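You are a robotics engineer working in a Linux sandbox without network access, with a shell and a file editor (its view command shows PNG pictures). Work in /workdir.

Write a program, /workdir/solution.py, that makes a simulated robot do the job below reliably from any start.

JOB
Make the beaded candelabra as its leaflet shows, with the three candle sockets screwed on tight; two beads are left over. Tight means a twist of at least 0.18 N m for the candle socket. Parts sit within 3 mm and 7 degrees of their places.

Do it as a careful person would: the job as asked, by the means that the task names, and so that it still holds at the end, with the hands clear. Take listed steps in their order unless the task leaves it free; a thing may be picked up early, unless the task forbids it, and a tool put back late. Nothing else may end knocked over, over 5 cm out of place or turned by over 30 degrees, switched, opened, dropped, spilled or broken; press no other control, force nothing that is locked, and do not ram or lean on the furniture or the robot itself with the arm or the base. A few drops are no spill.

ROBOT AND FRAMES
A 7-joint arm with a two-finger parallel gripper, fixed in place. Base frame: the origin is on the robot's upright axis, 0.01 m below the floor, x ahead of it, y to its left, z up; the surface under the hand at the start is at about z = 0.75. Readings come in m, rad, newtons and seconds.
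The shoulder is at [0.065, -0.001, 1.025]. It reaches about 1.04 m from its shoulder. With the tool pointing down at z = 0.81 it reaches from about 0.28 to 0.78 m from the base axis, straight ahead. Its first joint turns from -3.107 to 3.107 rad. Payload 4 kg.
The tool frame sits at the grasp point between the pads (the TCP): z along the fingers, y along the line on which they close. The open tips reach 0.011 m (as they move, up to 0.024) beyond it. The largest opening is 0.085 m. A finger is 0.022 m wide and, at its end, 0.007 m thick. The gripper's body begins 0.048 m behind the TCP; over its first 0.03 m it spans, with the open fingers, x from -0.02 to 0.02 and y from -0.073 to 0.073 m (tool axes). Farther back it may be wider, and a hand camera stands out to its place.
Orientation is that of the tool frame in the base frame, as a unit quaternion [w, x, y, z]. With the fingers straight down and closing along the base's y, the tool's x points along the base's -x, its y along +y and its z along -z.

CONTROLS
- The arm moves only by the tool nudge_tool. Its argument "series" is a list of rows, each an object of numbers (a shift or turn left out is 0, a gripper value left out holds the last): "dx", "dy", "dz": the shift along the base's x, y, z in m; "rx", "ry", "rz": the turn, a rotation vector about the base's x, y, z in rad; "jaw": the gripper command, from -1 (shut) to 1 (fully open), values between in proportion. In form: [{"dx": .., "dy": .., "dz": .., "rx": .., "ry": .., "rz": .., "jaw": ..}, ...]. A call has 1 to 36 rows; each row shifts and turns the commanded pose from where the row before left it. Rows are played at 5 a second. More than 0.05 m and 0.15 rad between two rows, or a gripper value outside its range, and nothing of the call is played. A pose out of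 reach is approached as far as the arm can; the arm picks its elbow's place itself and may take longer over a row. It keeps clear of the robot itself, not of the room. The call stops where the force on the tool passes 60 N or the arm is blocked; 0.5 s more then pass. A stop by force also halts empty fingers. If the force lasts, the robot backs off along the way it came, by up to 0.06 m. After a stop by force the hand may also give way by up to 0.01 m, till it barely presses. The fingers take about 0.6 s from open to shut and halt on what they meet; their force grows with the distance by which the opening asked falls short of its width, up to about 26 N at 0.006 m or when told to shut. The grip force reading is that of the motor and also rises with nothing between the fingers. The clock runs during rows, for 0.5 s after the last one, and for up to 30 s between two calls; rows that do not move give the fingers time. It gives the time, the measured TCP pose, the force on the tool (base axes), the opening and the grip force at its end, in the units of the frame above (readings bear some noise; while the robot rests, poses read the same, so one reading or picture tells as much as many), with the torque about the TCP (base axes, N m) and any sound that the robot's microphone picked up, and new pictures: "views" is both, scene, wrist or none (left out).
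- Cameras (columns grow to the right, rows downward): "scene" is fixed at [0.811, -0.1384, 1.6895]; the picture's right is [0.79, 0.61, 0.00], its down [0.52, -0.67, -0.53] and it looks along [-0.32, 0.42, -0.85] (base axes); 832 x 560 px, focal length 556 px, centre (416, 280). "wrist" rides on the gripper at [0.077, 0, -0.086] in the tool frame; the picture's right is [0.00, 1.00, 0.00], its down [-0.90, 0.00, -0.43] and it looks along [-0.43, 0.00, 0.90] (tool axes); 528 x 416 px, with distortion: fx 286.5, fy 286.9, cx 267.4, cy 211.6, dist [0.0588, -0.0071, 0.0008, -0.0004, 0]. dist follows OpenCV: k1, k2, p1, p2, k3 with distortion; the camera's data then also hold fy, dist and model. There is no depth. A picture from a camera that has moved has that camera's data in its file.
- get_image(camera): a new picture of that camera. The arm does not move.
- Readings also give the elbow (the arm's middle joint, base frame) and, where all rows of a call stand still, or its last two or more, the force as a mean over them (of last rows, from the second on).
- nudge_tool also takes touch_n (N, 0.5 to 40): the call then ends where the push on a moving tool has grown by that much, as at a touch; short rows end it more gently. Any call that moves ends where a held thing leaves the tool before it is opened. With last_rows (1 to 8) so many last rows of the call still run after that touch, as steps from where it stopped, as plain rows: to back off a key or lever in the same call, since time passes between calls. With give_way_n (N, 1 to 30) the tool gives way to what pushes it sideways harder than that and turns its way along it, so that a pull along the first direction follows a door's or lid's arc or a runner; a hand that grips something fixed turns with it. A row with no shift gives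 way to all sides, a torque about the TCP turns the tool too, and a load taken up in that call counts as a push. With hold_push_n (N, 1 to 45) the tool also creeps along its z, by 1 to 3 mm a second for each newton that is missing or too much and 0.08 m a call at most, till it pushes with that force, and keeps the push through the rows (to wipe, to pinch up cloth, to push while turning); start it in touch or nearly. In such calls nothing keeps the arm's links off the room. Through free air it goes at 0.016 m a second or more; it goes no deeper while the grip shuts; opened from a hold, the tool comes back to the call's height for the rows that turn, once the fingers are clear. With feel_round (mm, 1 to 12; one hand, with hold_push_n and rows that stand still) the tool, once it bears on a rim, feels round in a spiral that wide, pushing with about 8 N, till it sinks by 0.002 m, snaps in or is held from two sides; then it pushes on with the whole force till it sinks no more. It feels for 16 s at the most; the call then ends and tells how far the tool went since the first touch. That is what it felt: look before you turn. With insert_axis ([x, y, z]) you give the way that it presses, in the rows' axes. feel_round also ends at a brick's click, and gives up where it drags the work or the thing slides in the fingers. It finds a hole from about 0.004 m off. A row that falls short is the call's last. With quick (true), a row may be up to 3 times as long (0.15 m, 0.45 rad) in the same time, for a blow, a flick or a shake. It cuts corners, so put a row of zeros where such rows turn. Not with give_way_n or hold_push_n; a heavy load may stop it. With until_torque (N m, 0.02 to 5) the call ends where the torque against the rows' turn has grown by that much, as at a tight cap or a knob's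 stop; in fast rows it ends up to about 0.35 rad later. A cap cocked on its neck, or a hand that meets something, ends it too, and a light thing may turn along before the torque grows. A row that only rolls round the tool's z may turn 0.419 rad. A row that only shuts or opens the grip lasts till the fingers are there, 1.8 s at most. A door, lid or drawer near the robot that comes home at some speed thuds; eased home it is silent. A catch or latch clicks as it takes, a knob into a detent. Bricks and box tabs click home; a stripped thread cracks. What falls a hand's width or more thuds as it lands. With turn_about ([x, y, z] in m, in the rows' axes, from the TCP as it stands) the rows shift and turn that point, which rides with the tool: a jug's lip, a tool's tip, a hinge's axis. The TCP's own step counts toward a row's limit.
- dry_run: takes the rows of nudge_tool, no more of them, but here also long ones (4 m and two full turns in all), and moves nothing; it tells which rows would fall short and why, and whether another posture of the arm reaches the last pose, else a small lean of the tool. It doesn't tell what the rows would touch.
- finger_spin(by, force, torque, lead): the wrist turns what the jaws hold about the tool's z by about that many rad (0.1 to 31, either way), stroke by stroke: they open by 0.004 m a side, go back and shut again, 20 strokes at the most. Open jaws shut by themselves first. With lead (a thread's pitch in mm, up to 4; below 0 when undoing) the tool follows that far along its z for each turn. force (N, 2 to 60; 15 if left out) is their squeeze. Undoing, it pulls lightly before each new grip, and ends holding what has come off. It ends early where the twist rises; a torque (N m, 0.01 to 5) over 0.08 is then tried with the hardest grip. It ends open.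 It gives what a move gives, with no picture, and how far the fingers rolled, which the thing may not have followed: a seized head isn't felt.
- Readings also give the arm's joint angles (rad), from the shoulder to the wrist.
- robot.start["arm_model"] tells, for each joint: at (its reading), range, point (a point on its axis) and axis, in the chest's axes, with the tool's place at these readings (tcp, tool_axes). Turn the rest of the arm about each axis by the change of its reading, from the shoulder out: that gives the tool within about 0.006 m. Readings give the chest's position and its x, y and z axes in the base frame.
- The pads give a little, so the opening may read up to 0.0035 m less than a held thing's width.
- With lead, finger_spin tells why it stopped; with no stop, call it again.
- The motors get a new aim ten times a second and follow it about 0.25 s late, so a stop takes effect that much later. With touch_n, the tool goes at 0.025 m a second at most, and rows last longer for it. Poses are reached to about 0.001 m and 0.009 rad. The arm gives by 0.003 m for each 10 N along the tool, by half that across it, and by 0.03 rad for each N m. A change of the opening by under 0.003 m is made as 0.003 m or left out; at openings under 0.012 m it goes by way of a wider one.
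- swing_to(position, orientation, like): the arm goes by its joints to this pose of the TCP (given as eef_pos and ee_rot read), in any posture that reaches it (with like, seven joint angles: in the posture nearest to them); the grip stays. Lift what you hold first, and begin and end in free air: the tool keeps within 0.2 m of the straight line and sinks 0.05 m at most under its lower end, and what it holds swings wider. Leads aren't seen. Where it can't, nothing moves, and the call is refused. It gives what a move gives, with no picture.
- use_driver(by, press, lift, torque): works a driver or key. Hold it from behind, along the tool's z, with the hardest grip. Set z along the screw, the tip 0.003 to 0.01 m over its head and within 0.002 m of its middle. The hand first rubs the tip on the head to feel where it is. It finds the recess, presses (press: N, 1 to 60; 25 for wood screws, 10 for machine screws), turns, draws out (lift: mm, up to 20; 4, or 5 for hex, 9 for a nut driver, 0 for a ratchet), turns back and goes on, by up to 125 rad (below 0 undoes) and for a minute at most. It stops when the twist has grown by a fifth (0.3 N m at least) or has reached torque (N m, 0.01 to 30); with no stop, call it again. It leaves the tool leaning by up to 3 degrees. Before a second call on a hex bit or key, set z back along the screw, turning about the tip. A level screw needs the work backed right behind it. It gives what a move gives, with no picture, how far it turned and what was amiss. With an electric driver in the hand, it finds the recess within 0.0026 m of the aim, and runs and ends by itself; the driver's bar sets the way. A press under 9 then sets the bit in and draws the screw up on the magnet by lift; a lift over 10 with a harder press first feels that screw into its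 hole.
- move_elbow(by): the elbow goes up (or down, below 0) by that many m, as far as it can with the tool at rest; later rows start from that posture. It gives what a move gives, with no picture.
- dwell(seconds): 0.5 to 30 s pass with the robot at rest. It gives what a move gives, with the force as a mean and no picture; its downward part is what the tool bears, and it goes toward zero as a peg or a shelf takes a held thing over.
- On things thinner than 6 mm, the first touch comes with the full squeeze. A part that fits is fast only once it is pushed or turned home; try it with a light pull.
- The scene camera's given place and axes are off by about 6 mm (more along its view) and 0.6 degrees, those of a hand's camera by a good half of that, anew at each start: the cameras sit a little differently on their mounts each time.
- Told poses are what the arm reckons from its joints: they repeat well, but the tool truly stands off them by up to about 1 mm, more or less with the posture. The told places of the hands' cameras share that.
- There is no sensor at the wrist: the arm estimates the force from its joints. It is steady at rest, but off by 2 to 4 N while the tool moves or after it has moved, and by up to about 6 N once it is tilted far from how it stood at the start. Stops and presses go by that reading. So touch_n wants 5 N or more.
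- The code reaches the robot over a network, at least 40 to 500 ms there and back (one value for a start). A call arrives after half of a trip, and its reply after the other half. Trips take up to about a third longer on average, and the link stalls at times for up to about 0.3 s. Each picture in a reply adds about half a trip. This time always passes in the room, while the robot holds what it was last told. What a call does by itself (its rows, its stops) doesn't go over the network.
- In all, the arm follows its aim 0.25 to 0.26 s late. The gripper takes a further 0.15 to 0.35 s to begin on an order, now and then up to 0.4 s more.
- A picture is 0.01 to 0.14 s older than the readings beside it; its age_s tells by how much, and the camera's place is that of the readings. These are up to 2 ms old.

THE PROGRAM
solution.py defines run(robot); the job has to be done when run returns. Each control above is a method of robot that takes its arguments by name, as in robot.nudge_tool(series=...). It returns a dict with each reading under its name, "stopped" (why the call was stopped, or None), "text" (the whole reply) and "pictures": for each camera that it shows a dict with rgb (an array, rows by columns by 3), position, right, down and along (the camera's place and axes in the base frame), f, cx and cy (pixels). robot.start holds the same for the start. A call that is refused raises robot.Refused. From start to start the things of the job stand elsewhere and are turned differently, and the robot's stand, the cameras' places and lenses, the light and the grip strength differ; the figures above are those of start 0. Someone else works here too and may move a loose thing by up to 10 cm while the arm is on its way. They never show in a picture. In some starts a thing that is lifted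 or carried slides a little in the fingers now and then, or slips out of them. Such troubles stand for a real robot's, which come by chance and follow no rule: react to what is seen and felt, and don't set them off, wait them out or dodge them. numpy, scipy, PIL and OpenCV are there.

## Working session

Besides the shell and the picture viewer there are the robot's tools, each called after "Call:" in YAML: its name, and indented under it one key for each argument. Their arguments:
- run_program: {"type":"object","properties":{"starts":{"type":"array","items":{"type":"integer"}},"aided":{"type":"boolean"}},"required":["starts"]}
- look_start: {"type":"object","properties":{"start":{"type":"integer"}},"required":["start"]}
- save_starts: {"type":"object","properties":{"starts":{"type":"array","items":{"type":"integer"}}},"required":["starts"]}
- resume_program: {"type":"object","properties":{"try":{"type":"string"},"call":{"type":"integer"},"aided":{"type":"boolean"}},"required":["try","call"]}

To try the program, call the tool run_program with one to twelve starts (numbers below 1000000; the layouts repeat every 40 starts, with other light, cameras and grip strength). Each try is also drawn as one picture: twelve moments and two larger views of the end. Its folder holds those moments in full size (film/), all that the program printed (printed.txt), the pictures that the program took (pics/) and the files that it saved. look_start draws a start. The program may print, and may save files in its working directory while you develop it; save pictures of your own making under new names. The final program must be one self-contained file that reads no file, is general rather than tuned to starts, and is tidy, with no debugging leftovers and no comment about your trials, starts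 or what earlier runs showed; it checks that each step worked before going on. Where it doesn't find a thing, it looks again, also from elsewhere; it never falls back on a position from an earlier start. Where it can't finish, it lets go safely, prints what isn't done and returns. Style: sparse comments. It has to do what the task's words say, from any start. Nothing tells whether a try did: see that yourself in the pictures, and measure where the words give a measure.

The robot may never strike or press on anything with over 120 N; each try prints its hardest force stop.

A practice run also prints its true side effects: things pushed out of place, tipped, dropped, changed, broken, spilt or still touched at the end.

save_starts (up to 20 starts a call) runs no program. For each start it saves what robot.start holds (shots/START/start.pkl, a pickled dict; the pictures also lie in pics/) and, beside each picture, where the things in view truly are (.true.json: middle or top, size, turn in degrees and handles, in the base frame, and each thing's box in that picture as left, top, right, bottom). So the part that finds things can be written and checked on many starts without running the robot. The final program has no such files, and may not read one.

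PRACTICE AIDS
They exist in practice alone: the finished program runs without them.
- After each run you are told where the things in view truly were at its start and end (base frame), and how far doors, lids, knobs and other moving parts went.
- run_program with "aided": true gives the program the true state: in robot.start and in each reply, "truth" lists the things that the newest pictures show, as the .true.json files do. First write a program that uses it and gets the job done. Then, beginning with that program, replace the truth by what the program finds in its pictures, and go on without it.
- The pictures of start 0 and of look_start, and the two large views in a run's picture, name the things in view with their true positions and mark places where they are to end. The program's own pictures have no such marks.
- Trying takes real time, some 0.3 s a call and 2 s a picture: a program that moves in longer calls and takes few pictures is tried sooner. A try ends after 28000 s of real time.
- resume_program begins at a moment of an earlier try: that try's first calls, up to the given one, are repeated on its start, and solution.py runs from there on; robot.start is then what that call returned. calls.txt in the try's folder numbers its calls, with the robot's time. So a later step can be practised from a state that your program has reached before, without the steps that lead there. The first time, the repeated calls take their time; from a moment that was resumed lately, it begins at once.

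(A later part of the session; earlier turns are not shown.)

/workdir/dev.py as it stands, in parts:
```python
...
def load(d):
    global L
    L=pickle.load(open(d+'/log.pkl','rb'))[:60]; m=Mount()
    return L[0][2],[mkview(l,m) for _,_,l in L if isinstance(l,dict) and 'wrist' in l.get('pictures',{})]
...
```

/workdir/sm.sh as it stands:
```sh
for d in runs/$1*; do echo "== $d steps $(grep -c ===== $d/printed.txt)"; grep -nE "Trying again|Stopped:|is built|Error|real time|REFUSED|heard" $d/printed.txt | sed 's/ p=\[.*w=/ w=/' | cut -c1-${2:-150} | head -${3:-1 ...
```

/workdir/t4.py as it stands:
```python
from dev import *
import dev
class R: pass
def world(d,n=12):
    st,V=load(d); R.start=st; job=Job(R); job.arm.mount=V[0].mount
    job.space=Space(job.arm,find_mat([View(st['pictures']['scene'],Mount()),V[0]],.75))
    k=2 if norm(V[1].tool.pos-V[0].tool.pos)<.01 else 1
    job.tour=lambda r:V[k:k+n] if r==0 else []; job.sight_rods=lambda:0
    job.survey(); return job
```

Call:
run_program:
  starts: [2,32,3,4,6,7,8,12,13,23,25,37]
  aided: true

```text
start 2: the program ran to its end; ended at 549 s after 280 calls; force stops 0; side effects: none; picture: runs/015_start2/film.png
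truly, at the start (base frame, m): teal saucer bead middle [0.244, 0.622, 0.768], turned -42.0 degrees; pink ball bead middle [0.41, 0.579, 0.776], turned -42.0 degrees; cream barrel bead middle [0.166, 0.532, 0.779], turned -59.0 degrees; drip pan middle [0.621, 0.269, 0.766], turned -109.0 degrees; purple barrel bead middle [0.193, 0.596, 0.779], turned 57.0 degrees; cream saucer bead middle [0.197, 0.455, 0.768], turned -42.0 degrees; teal ball bead middle [0.353, 0.627, 0.776], turned -42.0 degrees; pink saucer bead middle [0.301, 0.573, 0.768], turned -42.0 degrees; cream ball bead middle [0.346, 0.505, 0.776], turned 167.0 degrees; drip pan middle [0.768, 0.203, 0.766], turned 66.0 degrees; teal saucer bead middle [0.249, 0.512, 0.768], turned -42.0 degrees; pink ball bead middle [0.277, 0.681, 0.776], turned 176.0 degrees; cream barrel bead middle [0.255, 0.407, 0.779], turned -42.0 degrees; drip pan middle [0.42, 0.273, 0.766], turned 165.0 degrees; candle socket middle [0.48, 0.172, 0.773], turned -173.0 degrees; candle socket middle [0.517, 0.271, 0.773], turned 12.0 degrees
truly, at the end (base frame, m): teal saucer bead middle [0.244, 0.622, 0.768], turned -42.0 degrees; pink ball bead middle [0.41, 0.579, 0.776], turned -42.0 degrees; cream barrel bead middle [0.166, 0.532, 0.779], turned -59.0 degrees; drip pan middle [0.621, 0.269, 0.766], turned -109.0 degrees; purple barrel bead middle [0.193, 0.596, 0.779], turned 57.0 degrees; cream saucer bead middle [0.197, 0.455, 0.768], turned -42.0 degrees; teal ball bead middle [0.353, 0.627, 0.776], turned -42.0 degrees; pink saucer bead middle [0.301, 0.573, 0.768], turned -42.0 degrees; cream ball bead middle [0.346, 0.505, 0.776], turned 167.0 degrees; drip pan middle [0.768, 0.203, 0.766], turned 66.0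 degrees; teal saucer bead middle [0.249, 0.512, 0.768], turned -41.0 degrees; pink ball bead middle [0.277, 0.681, 0.776], turned 176.0 degrees; cream barrel bead middle [0.255, 0.407, 0.779], turned -42.0 degrees; drip pan middle [0.42, 0.273, 0.766], turned 165.0 degrees; candle socket middle [0.479, 0.176, 0.773], turned 101.0 degrees; candle socket middle [0.534, 0.234, 0.778], turned 145.0 degrees

start 32: the program ran to its end; ended at 626 s after 300 calls; force stops 0; side effects: none; picture: runs/015_start32/film.png
truly, at the start (base frame, m): teal saucer bead middle [0.257, 0.514, 0.754], turned -51.0 degrees; pink ball bead middle [0.414, 0.445, 0.761], turned -51.0 degrees; cream barrel bead middle [0.084, 0.448, 0.748], turned -4.0 degrees; drip pan middle [0.605, 0.08, 0.751], turned -121.0 degrees; purple barrel bead middle [0.198, 0.465, 0.764], turned -51.0 degrees; cream saucer bead middle [0.154, 0.38, 0.754], turned -135.0 degrees; teal ball bead middle [0.365, 0.501, 0.761], turned -51.0 degrees; pink saucer bead middle [0.311, 0.468, 0.754], turned -159.0 degrees; cream ball bead middle [0.353, 0.396, 0.761], turned -51.0 degrees; drip pan middle [0.731, -0.002, 0.751], turned 100.0 degrees; teal saucer bead middle [0.244, 0.404, 0.754], turned -51.0 degrees; pink ball bead middle [0.293, 0.558, 0.761], turned 38.0 degrees; cream barrel bead middle [0.234, 0.276, 0.764], turned 170.0 degrees; drip pan middle [0.365, 0.093, 0.751], turned 70.0 degrees; candle socket middle [0.569, 0.307, 0.759], turned -46.0 degrees; candle socket middle [0.554, 0.022, 0.759], turned -115.0 degrees
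truly, at the end (base frame, m): teal saucer bead middle [0.257, 0.514, 0.754], turned -51.0 degrees; pink ball bead middle [0.414, 0.445, 0.761], turned -51.0 degrees; cream barrel bead middle [0.084, 0.448, 0.748], turned -4.0 degrees; drip pan middle [0.605, 0.08, 0.751], turned -121.0 degrees; purple barrel bead middle [0.198, 0.465, 0.764], turned -51.0 degrees; cream saucer bead middle [0.154, 0.38, 0.754], turned -135.0 degrees; teal ball bead middle [0.365, 0.501, 0.761], turned -51.0 degrees; pink saucer bead middle [0.311, 0.468, 0.754], turned -159.0 degrees; cream ball bead middle [0.353, 0.396, 0.761], turned -51.0 degrees; drip pan middle [0.732, -0.001, 0.751], turned 100.0 degrees; teal saucer bead middle [0.245, 0.403, 0.754], turned -51.0 degrees; pink ball bead middle [0.293, 0.558, 0.761], turned 38.0 degrees; cream barrel bead middle [0.234, 0.276, 0.764], turned 170.0 degrees; drip pan middle [0.365, 0.093, 0.751], turned 70.0 degrees; candle socket middle [0.571, 0.309, 0.759], turned 39.0 degrees; candle socket middle [0.493, 0.038, 0.764], turned -74.0 degrees

start 3: the program ran to its end; ended at 1438 s after 540 calls; force stops 0; side effects: none; picture: runs/015_start3/film.png
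truly, at the start (base frame, m): teal saucer bead middle [0.254, 0.631, 0.76], turned -44.0 degrees; pink ball bead middle [0.418, 0.582, 0.768], turned -44.0 degrees; cream barrel bead middle [0.148, 0.518, 0.771], turned -44.0 degrees; drip pan middle [0.645, 0.263, 0.758], turned 135.0 degrees; purple barrel bead middle [0.188, 0.572, 0.771], turned 147.0 degrees; cream saucer bead middle [0.233, 0.448, 0.76], turned 140.0 degrees; teal ball bead middle [0.363, 0.632, 0.768], turned -44.0 degrees; pink saucer bead middle [0.328, 0.574, 0.76], turned -45.0 degrees; cream ball bead middle [0.382, 0.509, 0.768], turned -44.0 degrees; drip pan middle [0.778, 0.202, 0.758], turned 78.0 degrees; teal saucer bead middle [0.255, 0.521, 0.76], turned -44.0 degrees; pink ball bead middle [0.288, 0.686, 0.768], turned -10.0 degrees; cream barrel bead middle [0.29, 0.421, 0.771], turned 37.0 degrees; drip pan middle [0.354, 0.293, 0.758], turned 132.0 degrees; candle socket middle [0.529, 0.234, 0.765], turned 117.0 degrees; candle socket middle [0.502, 0.277, 0.765], turned -94.0 degrees
truly, at the end (base frame, m): teal saucer bead middle [0.561, 0.345, 0.782], turned -57.0 degrees; pink ball bead middle [0.439, 0.463, 0.807], turned 56.0 degrees; cream barrel bead middle [0.561, 0.345, 0.841], turned -70.0 degrees; drip pan middle [0.562, 0.345, 0.866], turned 166.0 degrees; purple barrel bead middle [0.5, 0.404, 0.793], turned 130.0 degrees; cream saucer bead middle [0.5, 0.403, 0.82], turned 133.0 degrees; teal ball bead middle [0.5, 0.404, 0.845], turned -58.0 degrees; pink saucer bead middle [0.5, 0.404, 0.869], turned -164.0 degrees; cream ball bead middle [0.5, 0.404, 0.893], turned 148.0 degrees; drip pan middle [0.5, 0.404, 0.915], turned 63.0 degrees; teal saucer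 bead middle [0.439, 0.463, 0.782], turned -78.0 degrees; pink ball bead middle [0.561, 0.345, 0.807], turned -79.0 degrees; cream barrel bead middle [0.439, 0.463, 0.841], turned 26.0 degrees; drip pan middle [0.44, 0.463, 0.866], turned 117.0 degrees; candle socket middle [0.561, 0.345, 0.884], turned -169.0 degrees; candle socket middle [0.439, 0.463, 0.884], turned -62.0 degrees

start 4: the program ran to its end; ended at 1788 s after 723 calls; force stops 0; side effects: none; picture: runs/015_start4/film.png
truly, at the start (base frame, m): teal saucer bead middle [0.306, 0.608, 0.759], turned 130.0 degrees; pink ball bead middle [0.454, 0.545, 0.767], turned -46.0 degrees; cream barrel bead middle [0.181, 0.493, 0.77], turned -46.0 degrees; drip pan middle [0.647, 0.365, 0.757], turned 33.0 degrees; purple barrel bead middle [0.195, 0.554, 0.77], turned -135.0 degrees; cream saucer bead middle [0.231, 0.439, 0.759], turned -46.0 degrees; teal ball bead middle [0.394, 0.584, 0.767], turned 13.0 degrees; pink saucer bead middle [0.345, 0.548, 0.759], turned -46.0 degrees; cream ball bead middle [0.397, 0.491, 0.767], turned -46.0 degrees; drip pan middle [0.61, 0.053, 0.757], turned -136.0 degrees; teal saucer bead middle [0.288, 0.491, 0.759], turned -46.0 degrees; pink ball bead middle [0.338, 0.663, 0.767], turned 123.0 degrees; cream barrel bead middle [0.292, 0.403, 0.77], turned -113.0 degrees; drip pan middle [0.622, 0.173, 0.757], turned -70.0 degrees; candle socket middle [0.46, 0.185, 0.764], turned -137.0 degrees; candle socket middle [0.595, 0.415, 0.764], turned 117.0 degrees
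truly, at the end (base frame, m): teal saucer bead middle [0.587, 0.301, 0.781], turned 38.0 degrees; pink ball bead middle [0.47, 0.424, 0.806], turned -57.0 degrees; cream barrel bead middle [0.586, 0.302, 0.841], turned 179.0 degrees; drip pan middle [0.469, 0.424, 0.866], turned 165.0 degrees; purple barrel bead middle [0.528, 0.363, 0.792], turned 71.0 degrees; cream saucer bead middle [0.528, 0.363, 0.819], turned -171.0 degrees; teal ball bead middle [0.528, 0.362, 0.844], turned -11.0 degrees; pink saucer bead middle [0.528, 0.362, 0.868], turned -54.0 degrees; cream ball bead middle [0.528, 0.363, 0.893], turned -48.0 degrees; drip pan middle [0.587, 0.301, 0.866], turned -87.0 degrees; teal saucer bead middle [0.47, 0.425, 0.781], turned -80.0 degrees; pink ball bead middle [0.586, 0.301, 0.806], turned 40.0 degrees; cream barrel bead middle [0.469, 0.424, 0.841], turned -21.0 degrees; drip pan middle [0.528, 0.363, 0.914], turned -37.0 degrees; candle socket middle [0.469, 0.424, 0.883], turned 68.0 degrees; candle socket middle [0.528, 0.363, 0.932], turned -43.0 degrees

start 6: the program ran to its end; ended at 1507 s after 570 calls; force stops 0; side effects: none; picture: runs/015_start6/film.png
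truly, at the start (base frame, m): teal saucer bead middle [0.376, 0.59, 0.751], turned -52.0 degrees; pink ball bead middle [0.535, 0.52, 0.759], turned -46.0 degrees; cream barrel bead middle [0.224, 0.476, 0.762], turned 136.0 degrees; drip pan middle [0.753, 0.223, 0.749], turned 36.0 degrees; purple barrel bead middle [0.271, 0.518, 0.762], turned 179.0 degrees; cream saucer bead middle [0.263, 0.427, 0.751], turned -59.0 degrees; teal ball bead middle [0.482, 0.572, 0.759], turned -46.0 degrees; pink saucer bead middle [0.427, 0.522, 0.751], turned -46.0 degrees; cream ball bead middle [0.48, 0.473, 0.759], turned -37.0 degrees; drip pan middle [0.764, -0.036, 0.747], turned 12.0 degrees; teal saucer bead middle [0.365, 0.479, 0.751], turned -52.0 degrees; pink ball bead middle [0.429, 0.628, 0.759], turned -46.0 degrees; cream barrel bead middle [0.343, 0.353, 0.762], turned -14.0 degrees; drip pan middle [0.71, 0.135, 0.749], turned 170.0 degrees; candle socket middle [0.595, 0.103, 0.756], turned 87.0 degrees; candle socket middle [0.632, 0.173, 0.756], turned -77.0 degrees
truly, at the end (base frame, m): teal saucer bead middle [0.67, 0.278, 0.773], turned -63.0 degrees; pink ball bead middle [0.551, 0.4, 0.798], turned -139.0 degrees; cream barrel bead middle [0.67, 0.277, 0.833], turned 115.0 degrees; drip pan middle [0.671, 0.277, 0.858], turned 5.0 degrees; purple barrel bead middle [0.611, 0.338, 0.784], turned -167.0 degrees; cream saucer bead middle [0.611, 0.338, 0.811], turned 164.0 degrees; teal ball bead middle [0.611, 0.339, 0.836], turned -25.0 degrees; pink saucer bead middle [0.61, 0.338, 0.86], turned -156.0 degrees; cream ball bead middle [0.611, 0.338, 0.885], turned -143.0 degrees; drip pan middle [0.61, 0.338, 0.906], turned -85.0 degrees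; teal saucer bead middle [0.552, 0.399, 0.773], turned -49.0 degrees; pink ball bead middle [0.67, 0.277, 0.798], turned -111.0 degrees; cream barrel bead middle [0.551, 0.399, 0.833], turned -119.0 degrees; drip pan middle [0.552, 0.399, 0.858], turned -145.0 degrees; candle socket middle [0.552, 0.399, 0.875], turned -53.0 degrees; candle socket middle [0.611, 0.338, 0.924], turned -12.0 degrees

start 7: the program ran to its end; ended at 1499 s after 542 calls; force stops 0; side effects: none; picture: runs/015_start7/film.png
truly, at the start (base frame, m): teal saucer bead middle [0.182, 0.669, 0.768], turned -156.0 degrees; pink ball bead middle [0.369, 0.602, 0.776], turned -43.0 degrees; cream barrel bead middle [0.116, 0.528, 0.779], turned -129.0 degrees; drip pan middle [0.561, 0.457, 0.766], turned -43.0 degrees; purple barrel bead middle [0.139, 0.571, 0.779], turned -124.0 degrees; cream saucer bead middle [0.153, 0.485, 0.768], turned -43.0 degrees; teal ball bead middle [0.314, 0.652, 0.776], turned -43.0 degrees; pink saucer bead middle [0.261, 0.6, 0.768], turned -43.0 degrees; cream ball bead middle [0.297, 0.539, 0.776], turned 20.0 degrees; drip pan middle [0.765, 0.246, 0.766], turned -4.0 degrees; teal saucer bead middle [0.207, 0.54, 0.768], turned -43.0 degrees; pink ball bead middle [0.261, 0.684, 0.776], turned 152.0 degrees; cream barrel bead middle [0.211, 0.412, 0.779], turned 104.0 degrees; drip pan middle [0.4, 0.265, 0.766], turned -154.0 degrees; candle socket middle [0.489, 0.232, 0.773], turned 152.0 degrees; candle socket middle [0.312, 0.339, 0.773], turned -45.0 degrees
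truly, at the end (base frame, m): teal saucer bead middle [0.515, 0.368, 0.79], turned 80.0 degrees; pink ball bead middle [0.39, 0.483, 0.815], turned 41.0 degrees; cream barrel bead middle [0.514, 0.367, 0.849], turned 93.0 degrees; drip pan middle [0.514, 0.367, 0.874], turned -138.0 degrees; purple barrel bead middle [0.453, 0.426, 0.801], turned -72.0 degrees; cream saucer bead middle [0.453, 0.425, 0.828], turned -82.0 degrees; teal ball bead middle [0.454, 0.426, 0.853], turned 41.0 degrees; pink saucer bead middle [0.453, 0.426, 0.877], turned -79.0 degrees; cream ball bead middle [0.453, 0.426, 0.901], turned 91.0 degrees; drip pan middle [0.453, 0.426, 0.923], turned 178.0 degrees; teal saucer bead middle [0.391, 0.484, 0.79], turned -88.0 degrees; pink ball bead middle [0.515, 0.367, 0.815], turned 45.0 degrees; cream barrel bead middle [0.39, 0.484, 0.849], turned 64.0 degrees; drip pan middle [0.39, 0.484, 0.874], turned -159.0 degrees; candle socket middle [0.453, 0.425, 0.941], turned 47.0 degrees; candle socket middle [0.391, 0.484, 0.892], turned 40.0 degrees

start 8: the program ran to its end; ended at 1913 s after 687 calls; force stops 0; side effects: none; picture: runs/015_start8/film.png
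truly, at the start (base frame, m): teal saucer bead middle [0.263, 0.601, 0.755], turned -48.0 degrees; pink ball bead middle [0.424, 0.542, 0.762], turned -48.0 degrees; cream barrel bead middle [0.153, 0.506, 0.765], turned 6.0 degrees; drip pan middle [0.796, 0.178, 0.752], turned 59.0 degrees; purple barrel bead middle [0.207, 0.55, 0.765], turned -48.0 degrees; cream saucer bead middle [0.177, 0.422, 0.755], turned 87.0 degrees; teal ball bead middle [0.333, 0.634, 0.762], turned 141.0 degrees; pink saucer bead middle [0.315, 0.547, 0.755], turned -48.0 degrees; cream ball bead middle [0.366, 0.489, 0.762], turned -48.0 degrees; drip pan middle [0.67, 0.128, 0.752], turned 157.0 degrees; teal saucer bead middle [0.271, 0.503, 0.755], turned 50.0 degrees; pink ball bead middle [0.29, 0.672, 0.762], turned 59.0 degrees; cream barrel bead middle [0.273, 0.41, 0.765], turned 39.0 degrees; drip pan middle [0.579, 0.157, 0.752], turned 33.0 degrees; candle socket middle [0.559, 0.428, 0.76], turned -39.0 degrees; candle socket middle [0.707, 0.28, 0.76], turned -105.0 degrees
truly, at the end (base frame, m): teal saucer bead middle [0.552, 0.296, 0.777], turned -58.0 degrees; pink ball bead middle [0.437, 0.421, 0.801], turned -66.0 degrees; cream barrel bead middle [0.552, 0.296, 0.836], turned -20.0 degrees; drip pan middle [0.495, 0.358, 0.91], turned 67.0 degrees; purple barrel bead middle [0.495, 0.359, 0.787], turned -96.0 degrees; cream saucer bead middle [0.494, 0.358, 0.815], turned 72.0 degrees; teal ball bead middle [0.494, 0.358, 0.839], turned -2.0 degrees; pink saucer bead middle [0.494, 0.358, 0.864], turned -64.0 degrees; cream ball bead middle [0.494, 0.358, 0.888], turned -49.0 degrees; drip pan middle [0.551, 0.295, 0.861], turned -160.0 degrees; teal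 saucer bead middle [0.437, 0.421, 0.777], turned 48.0 degrees; pink ball bead middle [0.551, 0.295, 0.801], turned -78.0 degrees; cream barrel bead middle [0.437, 0.421, 0.836], turned 108.0 degrees; drip pan middle [0.437, 0.421, 0.861], turned 50.0 degrees; candle socket middle [0.437, 0.421, 0.879], turned -34.0 degrees; candle socket middle [0.494, 0.358, 0.928], turned -158.0 degrees

start 12: the program ran to its end; ended at 951 s after 401 calls; force stops 0; side effects: none; picture: runs/015_start12/film.png
truly, at the start (base frame, m): teal saucer bead middle [0.226, 0.55, 0.76], turned -50.0 degrees; pink ball bead middle [0.384, 0.484, 0.768], turned -50.0 degrees; cream barrel bead middle [0.138, 0.444, 0.771], turned -129.0 degrees; drip pan middle [0.623, 0.226, 0.758], turned 143.0 degrees; purple barrel bead middle [0.156, 0.526, 0.771], turned 159.0 degrees; cream saucer bead middle [0.172, 0.378, 0.76], turned -120.0 degrees; teal ball bead middle [0.335, 0.54, 0.768], turned -50.0 degrees; pink saucer bead middle [0.258, 0.483, 0.76], turned -39.0 degrees; cream ball bead middle [0.325, 0.434, 0.768], turned -50.0 degrees; drip pan middle [0.653, -0.02, 0.756], turned 43.0 degrees; teal saucer bead middle [0.216, 0.44, 0.76], turned -50.0 degrees; pink ball bead middle [0.273, 0.62, 0.768], turned 139.0 degrees; cream barrel bead middle [0.207, 0.336, 0.771], turned -50.0 degrees; drip pan middle [0.527, 0.087, 0.758], turned 68.0 degrees; candle socket middle [0.296, 0.194, 0.765], turned 37.0 degrees; candle socket middle [0.55, 0.289, 0.765], turned 41.0 degrees
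truly, at the end (base frame, m): pink ball bead middle [0.392, 0.362, 0.807], turned 37.0 degrees; purple barrel bead middle [0.448, 0.298, 0.793], turned 154.0 degrees; cream saucer bead middle [0.447, 0.298, 0.82], turned 106.0 degrees; teal saucer bead middle [0.393, 0.363, 0.782], turned 15.0 degrees; cream barrel bead middle [0.392, 0.363, 0.842], turned 22.0 degrees; drip pan middle [0.392, 0.363, 0.867], turned 88.0 degrees; candle socket middle [0.392, 0.363, 0.884], turned 54.0 degrees; candle socket middle [0.541, 0.002, 0.765], turned -55.0 degrees; orange ball bead middle [0.266, 0.386, 0.768], turned -50.0 degrees; pink barrel bead middle [0.27, 0.267, 0.771], turned -50.0 degrees; candelabra base middle [0.447, 0.298, 0.839], turned -50.0 degrees; grey project board middle [0.413, 0.269, 0.747], turned -50.0 degrees; candelabra leaflet middle [0.63, 0.502, 0.875], turned -45.0 degrees

start 13: the program ran to its end; ended at 1470 s after 560 calls; force stops 0; side effects: none; picture: runs/015_start13/film.png
truly, at the start (base frame, m): teal saucer bead middle [0.338, 0.586, 0.766], turned 162.0 degrees; pink ball bead middle [0.483, 0.53, 0.773], turned -45.0 degrees; cream barrel bead middle [0.172, 0.481, 0.776], turned -143.0 degrees; drip pan middle [0.716, 0.249, 0.763], turned -163.0 degrees; purple barrel bead middle [0.267, 0.528, 0.776], turned -45.0 degrees; cream saucer bead middle [0.263, 0.419, 0.766], turned -45.0 degrees; teal ball bead middle [0.429, 0.582, 0.773], turned -45.0 degrees; pink saucer bead middle [0.396, 0.537, 0.766], turned -33.0 degrees; cream ball bead middle [0.428, 0.475, 0.773], turned -45.0 degrees; drip pan middle [0.84, 0.17, 0.763], turned -10.0 degrees; teal saucer bead middle [0.304, 0.486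, 0.766], turned 17.0 degrees; pink ball bead middle [0.375, 0.636, 0.773], turned -45.0 degrees; cream barrel bead middle [0.318, 0.368, 0.776], turned -45.0 degrees; drip pan middle [0.52, 0.222, 0.763], turned 179.0 degrees; candle socket middle [0.574, 0.454, 0.771], turned 26.0 degrees; candle socket middle [0.641, 0.125, 0.771], turned -132.0 degrees
truly, at the end (base frame, m): teal saucer bead middle [0.621, 0.289, 0.788], turned 134.0 degrees; pink ball bead middle [0.502, 0.41, 0.812], turned -141.0 degrees; cream barrel bead middle [0.621, 0.29, 0.847], turned -162.0 degrees; drip pan middle [0.622, 0.29, 0.872], turned -135.0 degrees; purple barrel bead middle [0.561, 0.351, 0.798], turned 170.0 degrees; cream saucer bead middle [0.562, 0.35, 0.826], turned -179.0 degrees; teal ball bead middle [0.561, 0.35, 0.85], turned -69.0 degrees; pink saucer bead middle [0.561, 0.35, 0.875], turned -146.0 degrees; cream ball bead middle [0.561, 0.35, 0.899], turned -152.0 degrees; drip pan middle [0.561, 0.35, 0.921], turned 5.0 degrees; teal saucer bead middle [0.501, 0.411, 0.788], turned -6.0 degrees; pink ball bead middle [0.621, 0.29, 0.812], turned -170.0 degrees; cream barrel bead middle [0.501, 0.41, 0.847], turned -41.0 degrees; drip pan middle [0.502, 0.411, 0.872], turned -144.0 degrees; candle socket middle [0.621, 0.29, 0.89], turned 32.0 degrees; candle socket middle [0.501, 0.411, 0.89], turned 160.0 degrees

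start 23: the program ran to its end; ended at 1646 s after 592 calls; force stops 0; side effects: none; picture: runs/015_start23/film.png
truly, at the start (base frame, m): teal saucer bead middle [0.495, 0.22, 0.754], turned -86.0 degrees; pink ball bead middle [0.584, 0.073, 0.762], turned -86.0 degrees; cream barrel bead middle [0.341, 0.208, 0.765], turned -86.0 degrees; drip pan middle [0.655, -0.377, 0.752], turned 168.0 degrees; purple barrel bead middle [0.401, 0.229, 0.765], turned 99.0 degrees; cream saucer bead middle [0.327, 0.148, 0.754], turned -123.0 degrees; teal ball bead middle [0.577, 0.148, 0.762], turned -86.0 degrees; pink saucer bead middle [0.517, 0.157, 0.754], turned 29.0 degrees; cream ball bead middle [0.506, 0.068, 0.762], turned -86.0 degrees; drip pan middle [0.391, -0.506, 0.747], turned 146.0 degrees; teal saucer bead middle [0.422, 0.138, 0.754], turned -86.0 degrees; pink ball bead middle [0.556, 0.226, 0.762], turned -145.0 degrees; cream barrel bead middle [0.33, 0.03, 0.765], turned -20.0 degrees; drip pan middle [0.461, -0.348, 0.752], turned 74.0 degrees; candle socket middle [0.366, -0.122, 0.759], turned -22.0 degrees; candle socket middle [0.453, -0.255, 0.759], turned 152.0 degrees
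truly, at the end (base frame, m): teal saucer bead middle [0.53, -0.199, 0.776], turned -98.0 degrees; pink ball bead middle [0.519, -0.028, 0.801], turned -76.0 degrees; cream barrel bead middle [0.53, -0.199, 0.835], turned 140.0 degrees; drip pan middle [0.525, -0.114, 0.909], turned 104.0 degrees; purple barrel bead middle [0.524, -0.114, 0.787], turned 51.0 degrees; cream saucer bead middle [0.525, -0.114, 0.814], turned -32.0 degrees; teal ball bead middle [0.524, -0.114, 0.838], turned -96.0 degrees; pink saucer bead middle [0.524, -0.114, 0.863], turned 25.0 degrees; cream ball bead middle [0.524, -0.114, 0.887], turned 168.0 degrees; drip pan middle [0.53, -0.199, 0.86], turned 148.0 degrees; teal saucer bead middle [0.519, -0.029, 0.776], turned 150.0 degrees; pink ball bead middle [0.53, -0.199, 0.801], turned -144.0 degrees; cream barrel bead middle [0.519, -0.029, 0.835], turned -61.0 degrees; drip pan middle [0.519, -0.03, 0.86], turned 130.0 degrees; candle socket middle [0.519, -0.029, 0.878], turned -22.0 degrees; candle socket middle [0.53, -0.199, 0.878], turned -172.0 degrees

start 25: the program ran to its end; ended at 1442 s after 563 calls; force stops 0; side effects: none; picture: runs/015_start25/film.png
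truly, at the start (base frame, m): teal saucer bead middle [0.316, 0.584, 0.753], turned -42.0 degrees; pink ball bead middle [0.482, 0.539, 0.76], turned -42.0 degrees; cream barrel bead middle [0.228, 0.501, 0.763], turned -21.0 degrees; drip pan middle [0.887, 0.202, 0.75], turned 95.0 degrees; purple barrel bead middle [0.266, 0.528, 0.763], turned -42.0 degrees; cream saucer bead middle [0.289, 0.401, 0.753], turned 180.0 degrees; teal ball bead middle [0.398, 0.577, 0.76], turned -20.0 degrees; pink saucer bead middle [0.38, 0.513, 0.753], turned 147.0 degrees; cream ball bead middle [0.429, 0.482, 0.76], turned -42.0 degrees; drip pan middle [0.789, 0.091, 0.75], turned -1.0 degrees; teal saucer bead middle [0.32, 0.474, 0.753], turned -42.0 degrees; pink ball bead middle [0.369, 0.641, 0.76], turned -42.0 degrees; cream barrel bead middle [0.338, 0.35, 0.763], turned 56.0 degrees; drip pan middle [0.688, 0.157, 0.75], turned 34.0 degrees; candle socket middle [0.652, 0.395, 0.758], turned -143.0 degrees; candle socket middle [0.63, 0.097, 0.758], turned 105.0 degrees
truly, at the end (base frame, m): teal saucer bead middle [0.63, 0.306, 0.775], turned -57.0 degrees; pink ball bead middle [0.505, 0.42, 0.799], turned -34.0 degrees; cream barrel bead middle [0.631, 0.306, 0.834], turned -143.0 degrees; drip pan middle [0.567, 0.363, 0.908], turned -10.0 degrees; purple barrel bead middle [0.568, 0.363, 0.785], turned -62.0 degrees; cream saucer bead middle [0.568, 0.363, 0.813], turned 78.0 degrees; teal ball bead middle [0.568, 0.364, 0.837], turned -143.0 degrees; pink saucer bead middle [0.568, 0.363, 0.862], turned 144.0 degrees; cream ball bead middle [0.568, 0.364, 0.886], turned -34.0 degrees; drip pan middle [0.631, 0.306, 0.859], turned -103.0 degrees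; teal saucer bead middle [0.505, 0.42, 0.775], turned -28.0 degrees; pink ball bead middle [0.63, 0.305, 0.799], turned -167.0 degrees; cream barrel bead middle [0.504, 0.421, 0.834], turned -52.0 degrees; drip pan middle [0.505, 0.42, 0.859], turned -34.0 degrees; candle socket middle [0.505, 0.421, 0.877], turned -31.0 degrees; candle socket middle [0.63, 0.306, 0.877], turned -45.0 degrees

start 37: the program ran to its end; ended at 1476 s after 563 calls; force stops 0; side effects: none; picture: runs/015_start37/film.png
truly, at the start (base frame, m): teal saucer bead middle [0.52, 0.216, 0.749], turned -94.0 degrees; pink ball bead middle [0.584, 0.049, 0.757], turned -68.0 degrees; cream barrel bead middle [0.365, 0.224, 0.76], turned -94.0 degrees; drip pan middle [0.578, -0.459, 0.747], turned 62.0 degrees; purple barrel bead middle [0.434, 0.219, 0.76], turned -124.0 degrees; cream saucer bead middle [0.347, 0.144, 0.749], turned 42.0 degrees; teal ball bead middle [0.591, 0.134, 0.757], turned -94.0 degrees; pink saucer bead middle [0.517, 0.141, 0.749], turned -94.0 degrees; cream ball bead middle [0.51, 0.064, 0.757], turned -94.0 degrees; drip pan middle [0.434, -0.505, 0.741], turned 134.0 degrees; teal saucer bead middle [0.436, 0.144, 0.749], turned -94.0 degrees; pink ball bead middle [0.596, 0.21, 0.757], turned -94.0 degrees; cream barrel bead middle [0.335, 0.072, 0.76], turned 69.0 degrees; drip pan middle [0.51, -0.325, 0.747], turned -54.0 degrees; candle socket middle [0.413, -0.254, 0.755], turned -178.0 degrees; candle socket middle [0.331, -0.159, 0.755], turned -105.0 degrees
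truly, at the end (base frame, m): teal saucer bead middle [0.499, -0.204, 0.771], turned 126.0 degrees; pink ball bead middle [0.509, -0.035, 0.796], turned -65.0 degrees; cream barrel bead middle [0.499, -0.204, 0.831], turned 126.0 degrees; drip pan middle [0.504, -0.119, 0.905], turned -4.0 degrees; purple barrel bead middle [0.504, -0.12, 0.782], turned 73.0 degrees; cream saucer bead middle [0.504, -0.12, 0.809], turned 115.0 degrees; teal ball bead middle [0.504, -0.119, 0.834], turned -92.0 degrees; pink saucer bead middle [0.504, -0.119, 0.858], turned -103.0 degrees; cream ball bead middle [0.504, -0.119, 0.883], turned 157.0 degrees; drip pan middle [0.499, -0.204, 0.856], turned -140.0 degrees; teal saucer bead middle [0.509, -0.034, 0.771], turned 124.0 degrees; pink ball bead middle [0.499, -0.204, 0.796], turned -105.0 degrees; cream barrel bead middle [0.509, -0.035, 0.831], turned -12.0 degrees; drip pan middle [0.509, -0.034, 0.856], turned -6.0 degrees; candle socket middle [0.499, -0.204, 0.873], turned 151.0 degrees; candle socket middle [0.509, -0.034, 0.873], turned -98.0 degrees
```

```bash
cd /workdir; sh sm.sh 015 170 16; grep -h STRESS runs/015_start{2,32}/printed.txt; tail -22 runs/015_start12/printed.txt | cut -c1-170
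```

```text
== runs/015_start12 steps 15
501:Trying again: the gold socket is no longer where it was
528:Trying again: stopped in row 1: the arm was blocked (arm near the robot's body); the commanded pose is now the measured one
530:Trying again: stopped in row 1: the arm was blocked (arm near the robot's body); the commanded pose is now the measured one
532:Trying again: stopped in row 1: the arm was blocked (arm near the robot's body); the commanded pose is now the measured one
534:Trying again: stopped in row 1: the arm was blocked (arm near the robot's body); the commanded pose is now the measured one
536:Trying again: stopped in row 1: the arm was blocked (arm near the robot's body); the commanded pose is now the measured one
538:Trying again: stopped in row 1: the arm was blocked (arm near the robot's body); the commanded pose is now the measured one
540:Trying again: stopped in row 1: the arm was blocked (arm near the robot's body); the commanded pose is now the measured one
541:Stopped: a step failed again and again. Not done: gold socket on rod 3, gold drip pan on rod 2, gold socket on rod 2.
542:real time 1361
== runs/015_start13 steps 17
122:Trying again: stopped in row 6: the held thing left the tool; the commanded pose is now the measured one
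734:The candelabra is built and its three sockets are tight.
737:real time 2648
== runs/015_start2 steps 0
338:real time 544
== runs/015_start23 steps 17
771:The candelabra is built and its three sockets are tight.
774:real time 2853
== runs/015_start25 steps 17
578:Trying again: the gold drip pan cannot be reached
733:The candelabra is built and its three sockets are tight.
736:real time 2587
== runs/015_start3 steps 17
708:The candelabra is built and its three sockets are tight.
711:real time 2592
== runs/015_start32 steps 0
366:real time 611
== runs/015_start37 steps 17
738:The candelabra is built and its three sockets are tight.
741:real time 2699
== runs/015_start4 steps 17
91:Trying again: stopped in row 7: the held thing left the tool; the commanded pose is now the measured one
239:Trying again: the fingers did not close on the cream saucer
822:Trying again: the gold socket has slid in the fingers
919:The candelabra is built and its three sockets are tight.
922:real time 2987
== runs/015_start6 steps 17
86:  #69 nudge 1  t=156.8 w=0.0388  {'heard': 'thud'} real=1.4
483:Trying again: the gold socket is no longer where it was
746:The candelabra is built and its three sockets are tight.
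749:real time 2595
== runs/015_start7 steps 17
710:The candelabra is built and its three sockets are tight.
713:real time 2695
== runs/015_start8 steps 17
239:Trying again: the teal ball is no longer where it was
495:Trying again: the gold socket has slid in the fingers
718:Trying again: the gold drip pan has slid in the fingers
722:Trying again: stopped in row 1: the held thing left the tool; the commanded pose is now the measured one
878:The candelabra is built and its three sockets are tight.
881:real time 3055
STRESS could not upset pink barrel
STRESS upset orange ball
STRESS could not upset gold drip pan
STRESS could not upset gold socket
STRESS could not upset teal saucer
STRESS take gold drip pan [-0.  0.  1.]
STRESS ok gold drip pan
STRESS take gold socket [-0.98  -0.199 -0.021]
STRESS ok gold socket
STRESS take teal saucer [-0.  0.  1.]
STRESS ok teal saucer
STRESS restored
STRESS could not upset pink barrel
STRESS upset orange ball
STRESS could not upset gold drip pan
STRESS upset gold socket
STRESS could not upset teal saucer
STRESS take gold drip pan [ 0.106 -0.177  0.978]
STRESS ok gold drip pan
STRESS take gold socket [ 0.002 -0.008 -1.   ]
STRESS ok gold socket
STRESS take teal saucer [-0. -0.  1.]
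STRESS ok teal saucer
STRESS restored
  #390 nudge 21  t=939.9 p=[0.5372, 0.2173, 1.0393] F=[1.7, 0.2, -0.8] w=0.0853   real=2.9
  #391 nudge 1 {'views': 'wrist'} t=940.8 p=[0.537, 0.217, 1.0397] F=[1.6, 0.1, -0.7] w=0.0853   real=0.9
  #392 nudge 9  t=943.5 p=[0.2978, 0.3479, 1.0299] F=[-0.3, 1.5, 0.1] w=0.0853   real=1.6
  #393 nudge 2  t=944.6 p=[0.2505, 0.3533, 1.0302] F=[1.5, 0.8, -0.3] w=0.0853   real=0.6
  #394 nudge 1 {'views': 'wrist'} t=945.5 p=[0.2507, 0.3538, 1.03] F=[1.8, 0.5, 0.0] w=0.0853   real=0.8
  #395 nudge 7  t=946.4 p=[0.2507, 0.3538, 1.03] F=[0.9, 0.8, -1.1] w=0.0853 stopped in row 1: the arm was blocked (arm near the robot's body); the {'stops so far': 1} re
Trying again: stopped in row 1: the arm was blocked (arm near the robot's body); the commanded pose is now the measured one
  #396 nudge 8  t=947.2 p=[0.2508, 0.3538, 1.03] F=[1.1, 0.8, -1.1] w=0.0853 stopped in row 1: the arm was blocked (arm near the robot's body); the {'stops so far': 2} re
Trying again: stopped in row 1: the arm was blocked (arm near the robot's body); the commanded pose is now the measured one
  #397 nudge 8  t=948.0 p=[0.2508, 0.3538, 1.03] F=[1.0, 0.8, -1.2] w=0.0853 stopped in row 1: the arm was blocked (arm near the robot's body); the {'stops so far': 3} re
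Trying again: stopped in row 1: the arm was blocked (arm near the robot's body); the commanded pose is now the measured one
  #398 nudge 8  t=948.8 p=[0.2508, 0.3538, 1.03] F=[0.8, 0.8, -1.2] w=0.0853 stopped in row 1: the arm was blocked (arm near the robot's body); the {'stops so far': 4} re
Trying again: stopped in row 1: the arm was blocked (arm near the robot's body); the commanded pose is now the measured one
  #399 nudge 8  t=949.6 p=[0.2508, 0.3538, 1.03] F=[0.9, 0.7, -1.3] w=0.0853 stopped in row 1: the arm was blocked (arm near the robot's body); the {'stops so far': 5} re
Trying again: stopped in row 1: the arm was blocked (arm near the robot's body); the commanded pose is now the measured one
  #400 nudge 8  t=950.4 p=[0.2508, 0.3538, 1.03] F=[1.0, 0.8, -1.2] w=0.0853 stopped in row 1: the arm was blocked (arm near the robot's body); the {'stops so far': 6} re
Trying again: stopped in row 1: the arm was blocked (arm near the robot's body); the commanded pose is now the measured one
  #401 nudge 8  t=951.2 p=[0.2508, 0.3538, 1.03] F=[0.9, 0.8, -1.2] w=0.0853 stopped in row 1: the arm was blocked (arm near the robot's body); the {'stops so far': 7} re
Trying again: stopped in row 1: the arm was blocked (arm near the robot's body); the commanded pose is now the measured one
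Stopped: a step failed again and again. Not done: gold socket on rod 3, gold drip pan on rod 2, gold socket on rod 2.
real time 1361
                                                                                                                                                                          
```

```bash
cd /workdir && cat t12.py; python t12.py runs/015_start12 'range(376,402)'; sed -n '490,501p' runs/015_start12/printed.txt | cut -c1-150;  sed -n '474,483p' runs/015_start6/printed.txt | cut -c1-150; python - <<'E'
import pickle
L=pickle.load(open('/workdir/runs/015_start12/log.pkl','rb'))
print(L[395][2]['text']); print(L[395][1]['series'][:2]); print(L[0][2]['arm_model']['range'])
E
```

```text
from t4 import *
def show(d,idx):
    L=pickle.load(open(d+'/log.pkl','rb')); R.start=L[0][2]; arm=Arm(R)
    for i in idx:
        n,k,l=L[i]; arm.take(l); rows=k.get('series',[]); tot=np.array([[r.get(a,0) for a in 'dx dy dz rx ry rz'.split()] for r in rows]).sum(0) if rows else ''
        print(i,n[:5],len(rows),np.round(tot,2) if rows else '',np.round(l['eef_pos'],3),arm.tool.axis.round(2),'q',np.round(l['joint angles'],2),'m',arm.joints(arm.tool).round(2),{a:b for a,b in l.items() if 'reach' in a or 'limit' in a or 'short' in a})
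if __name__=='__main__': show(sys.argv[1],eval(sys.argv[2]))
376 nudge 5 [ 0.13 -0.15 -0.01  0.03  0.12  0.34] [0.387 0.299 1.037] [ 0.42  0.4  -0.81] q [ 1.11 -0.04  0.38  2.12 -0.01  0.43 -0.03] m [ 0.73 -0.02  0.    2.11 -0.05  0.43  0.  ] {}
377 nudge 1 [ 0.03 -0.03  0.01  0.02 -0.09 -0.  ] [0.413 0.27  1.05 ] [ 0.49  0.42 -0.77] q [ 1.08 -0.08  0.44  2.17 -0.05  0.35  0.13] m [ 0.61 -0.06  0.    2.16 -0.19  0.36  0.25] {}
378 nudge 1 [0. 0. 0. 0. 0. 0.] [0.413 0.27  1.05 ] [ 0.49  0.42 -0.77] q [ 1.07 -0.08  0.44  2.17 -0.04  0.35  0.12] m [ 0.61 -0.06  0.    2.16 -0.17  0.35  0.24] {}
379 nudge 6 [ 0.16 -0.18  0.    0.02  0.02  0.25] [0.569 0.087 1.05 ] [ 0.37  0.52 -0.77] q [ 0.18  0.3   0.48  1.76 -0.94  1.06  1.69] m [-0.19  0.29  0.    1.75 -0.8   0.95  1.58] {}
380 nudge 1 [0. 0. 0. 0. 0. 0.] [0.569 0.087 1.05 ] [ 0.37  0.52 -0.77] q [ 0.18  0.3   0.48  1.76 -0.94  1.06  1.69] m [-0.19  0.29  0.    1.75 -0.8   0.95  1.57] {}
381 nudge 7 [-0.02 -0.07 -0.08 -0.31  0.37 -0.75] [0.553 0.02  0.974] [ 0.27  0.04 -0.96] q [ 0.6   0.39  0.8   1.77 -0.46  0.87  0.56] m [ 0.02  0.33  0.    1.75 -0.04  0.8   0.18] {}
382 move_ 0  [0.553 0.021 0.973] [ 0.27  0.04 -0.96] q [ 0.49  0.36  0.63  1.76 -0.37  0.84  0.48] m [ 0.02  0.33  0.    1.75 -0.04  0.8   0.18] {'out of reach, approached as far as the arm can': 'row 1'}
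383 nudge 6 [ 0.08 -0.01  0.04 -0.09 -0.41 -0.64] [0.634 0.011 1.01 ] [ 0.53 -0.28 -0.8 ] q [ 0.94  0.52  1.05  1.76 -0.21  0.53 -0.43] m [ 0.24  0.37  0.    1.74  0.72  0.65 -1.23] {}
384 move_ 0  [0.634 0.011 1.01 ] [ 0.53 -0.29 -0.8 ] q [ 0.6   0.39  0.5   1.75  0.39  0.55 -0.95] m [ 0.24  0.37  0.    1.74  0.73  0.65 -1.24] {'out of reach, approached as far as the arm can': 'row 1'}
385 nudge 1 [0. 0. 0. 0. 0. 0.] [0.634 0.011 1.01 ] [ 0.53 -0.29 -0.8 ] q [ 0.6   0.39  0.5   1.75  0.39  0.55 -0.95] m [ 0.24  0.37  0.    1.74  0.73  0.65 -1.24] {}
386 nudge 4 [-0.05 -0.05  0.02  0.25  0.37 -0.12] [ 0.587 -0.043  1.03 ] [ 0.16 -0.11 -0.98] q [ 0.19  0.42  0.33  1.4  -0.04  1.16 -0.49] m [-0.02  0.42  0.    1.4   0.12  1.16 -0.62] {}
387 nudge 1 [0. 0. 0. 0. 0. 0.] [ 0.587 -0.042  1.03 ] [ 0.16 -0.11 -0.98] q [ 0.2   0.42  0.33  1.4  -0.04  1.16 -0.49] m [-0.01  0.42  0.    1.4   0.12  1.16 -0.62] {}
388 nudge 10 [-0.15  0.02 -0.03  0.23  0.09 -1.39] [ 0.439 -0.023  1.   ] [ 0.  0. -1.] q [ 0.4   0.23  0.58  1.78 -0.14  1.17 -1.77] m [-0.06  0.22  0.    1.76 -0.    1.16 -1.93] {}
389 nudge 1 [0. 0. 0. 0. 0. 0.] [ 0.44  -0.023  1.   ] [ 0.  0. -1.] q [ 0.4   0.23  0.58  1.78 -0.14  1.17 -1.77] m [-0.06  0.22  0.    1.76 -0.    1.16 -1.93] {}
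390 nudge 21 [ 0.1   0.24  0.04 -0.05 -0.32  2.88] [0.537 0.217 1.039] [ 0.12  0.15 -0.98] q [ 0.3   0.41 -0.1   1.39 -0.06  1.18  0.54] m [ 0.37  0.4   0.    1.39 -0.11  1.19  0.57] {}
391 nudge 1 [0. 0. 0. 0. 0. 0.] [0.537 0.217 1.04 ] [ 0.12  0.16 -0.98] q [ 0.3   0.41 -0.1   1.39 -0.06  1.18  0.53] m [ 0.37  0.4   0.    1.39 -0.11  1.18  0.57] {}
392 nudge 9 [-0.24  0.13 -0.01 -0.13  0.05 -1.23] [0.298 0.348 1.03 ] [ 0.12 -0.07 -0.99] q [ 1.57  0.33  0.69  1.59 -0.08  1.28 -1.22] m [ 1.07  0.29  0.    1.57  0.14  1.29 -1.44] {}
393 nudge 2 [-0.05  0.01  0.    0.   -0.07 -0.26] [0.25  0.353 1.03 ] [ 0.16 -0.11 -0.98] q [ 1.8   0.32  0.78  1.63 -0.03  1.29 -1.63] m [ 1.22  0.27  0.    1.61  0.2   1.31 -1.88] {}
394 nudge 1 [0. 0. 0. 0. 0. 0.] [0.251 0.354 1.03 ] [ 0.16 -0.11 -0.98] q [ 1.8   0.32  0.78  1.63 -0.03  1.3  -1.62] m [ 1.22  0.27  0.    1.61  0.2   1.31 -1.87] {}
395 nudge 7 [ 0.05  0.15 -0.05  0.04  0.22  0.89] [0.251 0.354 1.03 ] [ 0.16 -0.11 -0.98] q [ 1.79  0.32  0.78  1.63 -0.03  1.3  -1.62] m [ 1.22  0.27  0.    1.61  0.2   1.31 -1.87] {}
396 nudge 8 [ 0.01  0.1   0.02 -0.07 -0.52  0.93] [0.251 0.354 1.03 ] [ 0.16 -0.11 -0.98] q [ 1.79  0.32  0.78  1.63 -0.03  1.3  -1.62] m [ 1.22  0.27  0.    1.61  0.2   1.31 -1.87] {}
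397 nudge 8 [ 0.01  0.1   0.02 -0.07 -0.52  0.93] [0.251 0.354 1.03 ] [ 0.16 -0.11 -0.98] q [ 1.79  0.32  0.78  1.63 -0.03  1.3  -1.62] m [ 1.22  0.27  0.    1.61  0.2   1.31 -1.87] {}
398 nudge 8 [ 0.01  0.1   0.02 -0.07 -0.52  0.93] [0.251 0.354 1.03 ] [ 0.16 -0.11 -0.98] q [ 1.79  0.32  0.78  1.63 -0.03  1.3  -1.62] m [ 1.22  0.27  0.    1.61  0.2   1.31 -1.87] {}
399 nudge 8 [ 0.01  0.1   0.02 -0.07 -0.52  0.93] [0.251 0.354 1.03 ] [ 0.16 -0.11 -0.98] q [ 1.79  0.32  0.78  1.63 -0.03  1.3  -1.62] m [ 1.22  0.27  0.    1.61  0.2   1.31 -1.87] {}
400 nudge 8 [ 0.01  0.1   0.02 -0.07 -0.52  0.93] [0.251 0.354 1.03 ] [ 0.16 -0.11 -0.98] q [ 1.79  0.32  0.78  1.63 -0.03  1.3  -1.62] m [ 1.22  0.27  0.    1.61  0.2   1.31 -1.87] {}
401 nudge 8 [ 0.01  0.1   0.02 -0.07 -0.52  0.93] [0.251 0.354 1.03 ] [ 0.16 -0.11 -0.98] q [ 1.79  0.32  0.78  1.63 -0.03  1.3  -1.62] m [ 1.22  0.27  0.    1.61  0.2   1.31 -1.87] {}
  #362 nudge 1  t=884.1 p=[0.5039, 0.2337, 0.883] F=[0.5, 1.1, -0.1] w=0.0655   real=3.5
  #363 nudge 4  t=885.7 p=[0.5034, 0.2337, 0.9558] F=[0.8, -0.5, -0.6] w=0.0655   real=1.0
  #364 nudge 1 {'views': 'wrist'} t=886.6 p=[0.5035, 0.2337, 0.9554] F=[0.7, -0.6, -0.6] w=0.0655   real=0.9
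gap gold drip pan 0.819 [0.007 0.107 0.008]
===== 2 gold socket
  #365 nudge 8  t=890.1 p=[0.539, -0.0678, 0.9797] F=[0.9, 0.0, -1.3] w=0.0655   real=2.1
  #366 nudge 4  t=891.6 p=[0.5358, -0.0892, 0.8369] F=[0.4, -0.3, -0.6] w=0.0655   real=2.0
  #367 nudge 1 {'views': 'wrist'} t=892.4 p=[0.5354, -0.089, 0.8367] F=[0.6, -0.4, -0.4] w=0.0655   real=3.0
  #368 nudge 23  t=897.9 p=[0.5137, -0.0588, 0.8375] F=[1.1, 0.7, 0.2] w=0.0655   real=3.2
  #369 nudge 1 {'views': 'wrist'} t=898.7 p=[0.5135, -0.0588, 0.8376] F=[1.2, 0.7, 0.0] w=0.0655   real=0.9
confirm gold socket [ -7.662 -10.838 -12.568] [ 0.669 -0.74   0.07 ] [0.23, 0.2]
Trying again: the gold socket is no longer where it was
  #353 nudge 23  t=840.2 p=[0.7637, -0.0369, 0.8208] F=[0.5, 2.7, -0.5] w=0.0851   real=3.0
  #354 nudge 1 {'views': 'wrist'} t=841.0 p=[0.7638, -0.0359, 0.8214] F=[0.8, 3.0, -0.6] w=0.0851   real=0.9
confirm gold drip pan [ 0.744 -0.878 -0.093] [ 0.329 -0.345  0.879] [0.94, 0.95]
plan gold drip pan [ 0.376 -0.105  0.004] [ 0.029  0.336 -0.942] 0.071 0.05 (array([ 0.22 , -0.12 ,  0.006]), 0.01)
  #355 nudge 1  t=843.4 p=[0.7638, -0.0359, 0.8214] F=[0.7, 3.1, -0.5] w=0.0711   real=1.3
  #356 nudge 6  t=845.2 p=[0.7632, -0.063, 0.8214] F=[-1.1, 3.4, 0.1] w=0.0711   real=1.1
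  #357 nudge 1 {'views': 'wrist'} t=846.0 p=[0.7636, -0.0636, 0.8221] F=[-0.7, 2.3, -0.4] w=0.0711   real=0.9
confirm gold drip pan [-0.031 -0.011 -0.134] [ 0.33  -0.347  0.878] [0.94, 0.96, 0.94]
presence gold socket 0.0
Trying again: the gold socket is no longer where it was
t: 946.4
eef_pos: [0.2507, 0.3538, 1.03]
ee_rot: [0.03, 0.952, -0.291, 0.095]
force: [0.9, 0.8, -1.1]
ft_torque: [-0.12, 0.0, -0.01]
grip_width: 0.0853
gripper_force: 0.0
joint angles: [1.794, 0.321, 0.78, 1.627, -0.028, 1.297, -1.625]
elbow: [0.0359, 0.1361, 1.4229]
joints allow a turn about the tool's z of: [0.0, -5.061]
chest position: [-0.0, -0.0, 1.0248]
chest axes: [[1.0, 0.0, 0.0], [0.0, 1.0, 0.0], [0.0, 0.0, 1.0]]
stops so far: 1
stopped in row 1: the arm was blocked (arm near the robot's body); the commanded pose is now the measured one
[{'dx': 0.005432, 'dy': 0.0223112, 'dz': -0.0049986, 'rx': -0.0061558, 'ry': 0.0390944, 'rz': 0.1267876}, {'dx': 0.0059677, 'dy': 0.0219787, 'dz': -0.0057994, 'rx': -0.0019889, 'ry': 0.0368478, 'rz': 0.1278607}]
[[-3.05433, 3.05433], [-2.19911, 2.19911], [-3.05433, 3.05433], [0.03491, 2.53073], [-3.05433, 3.05433], [-2.04204, 2.04204], [-3.05433, 3.05433]]
```

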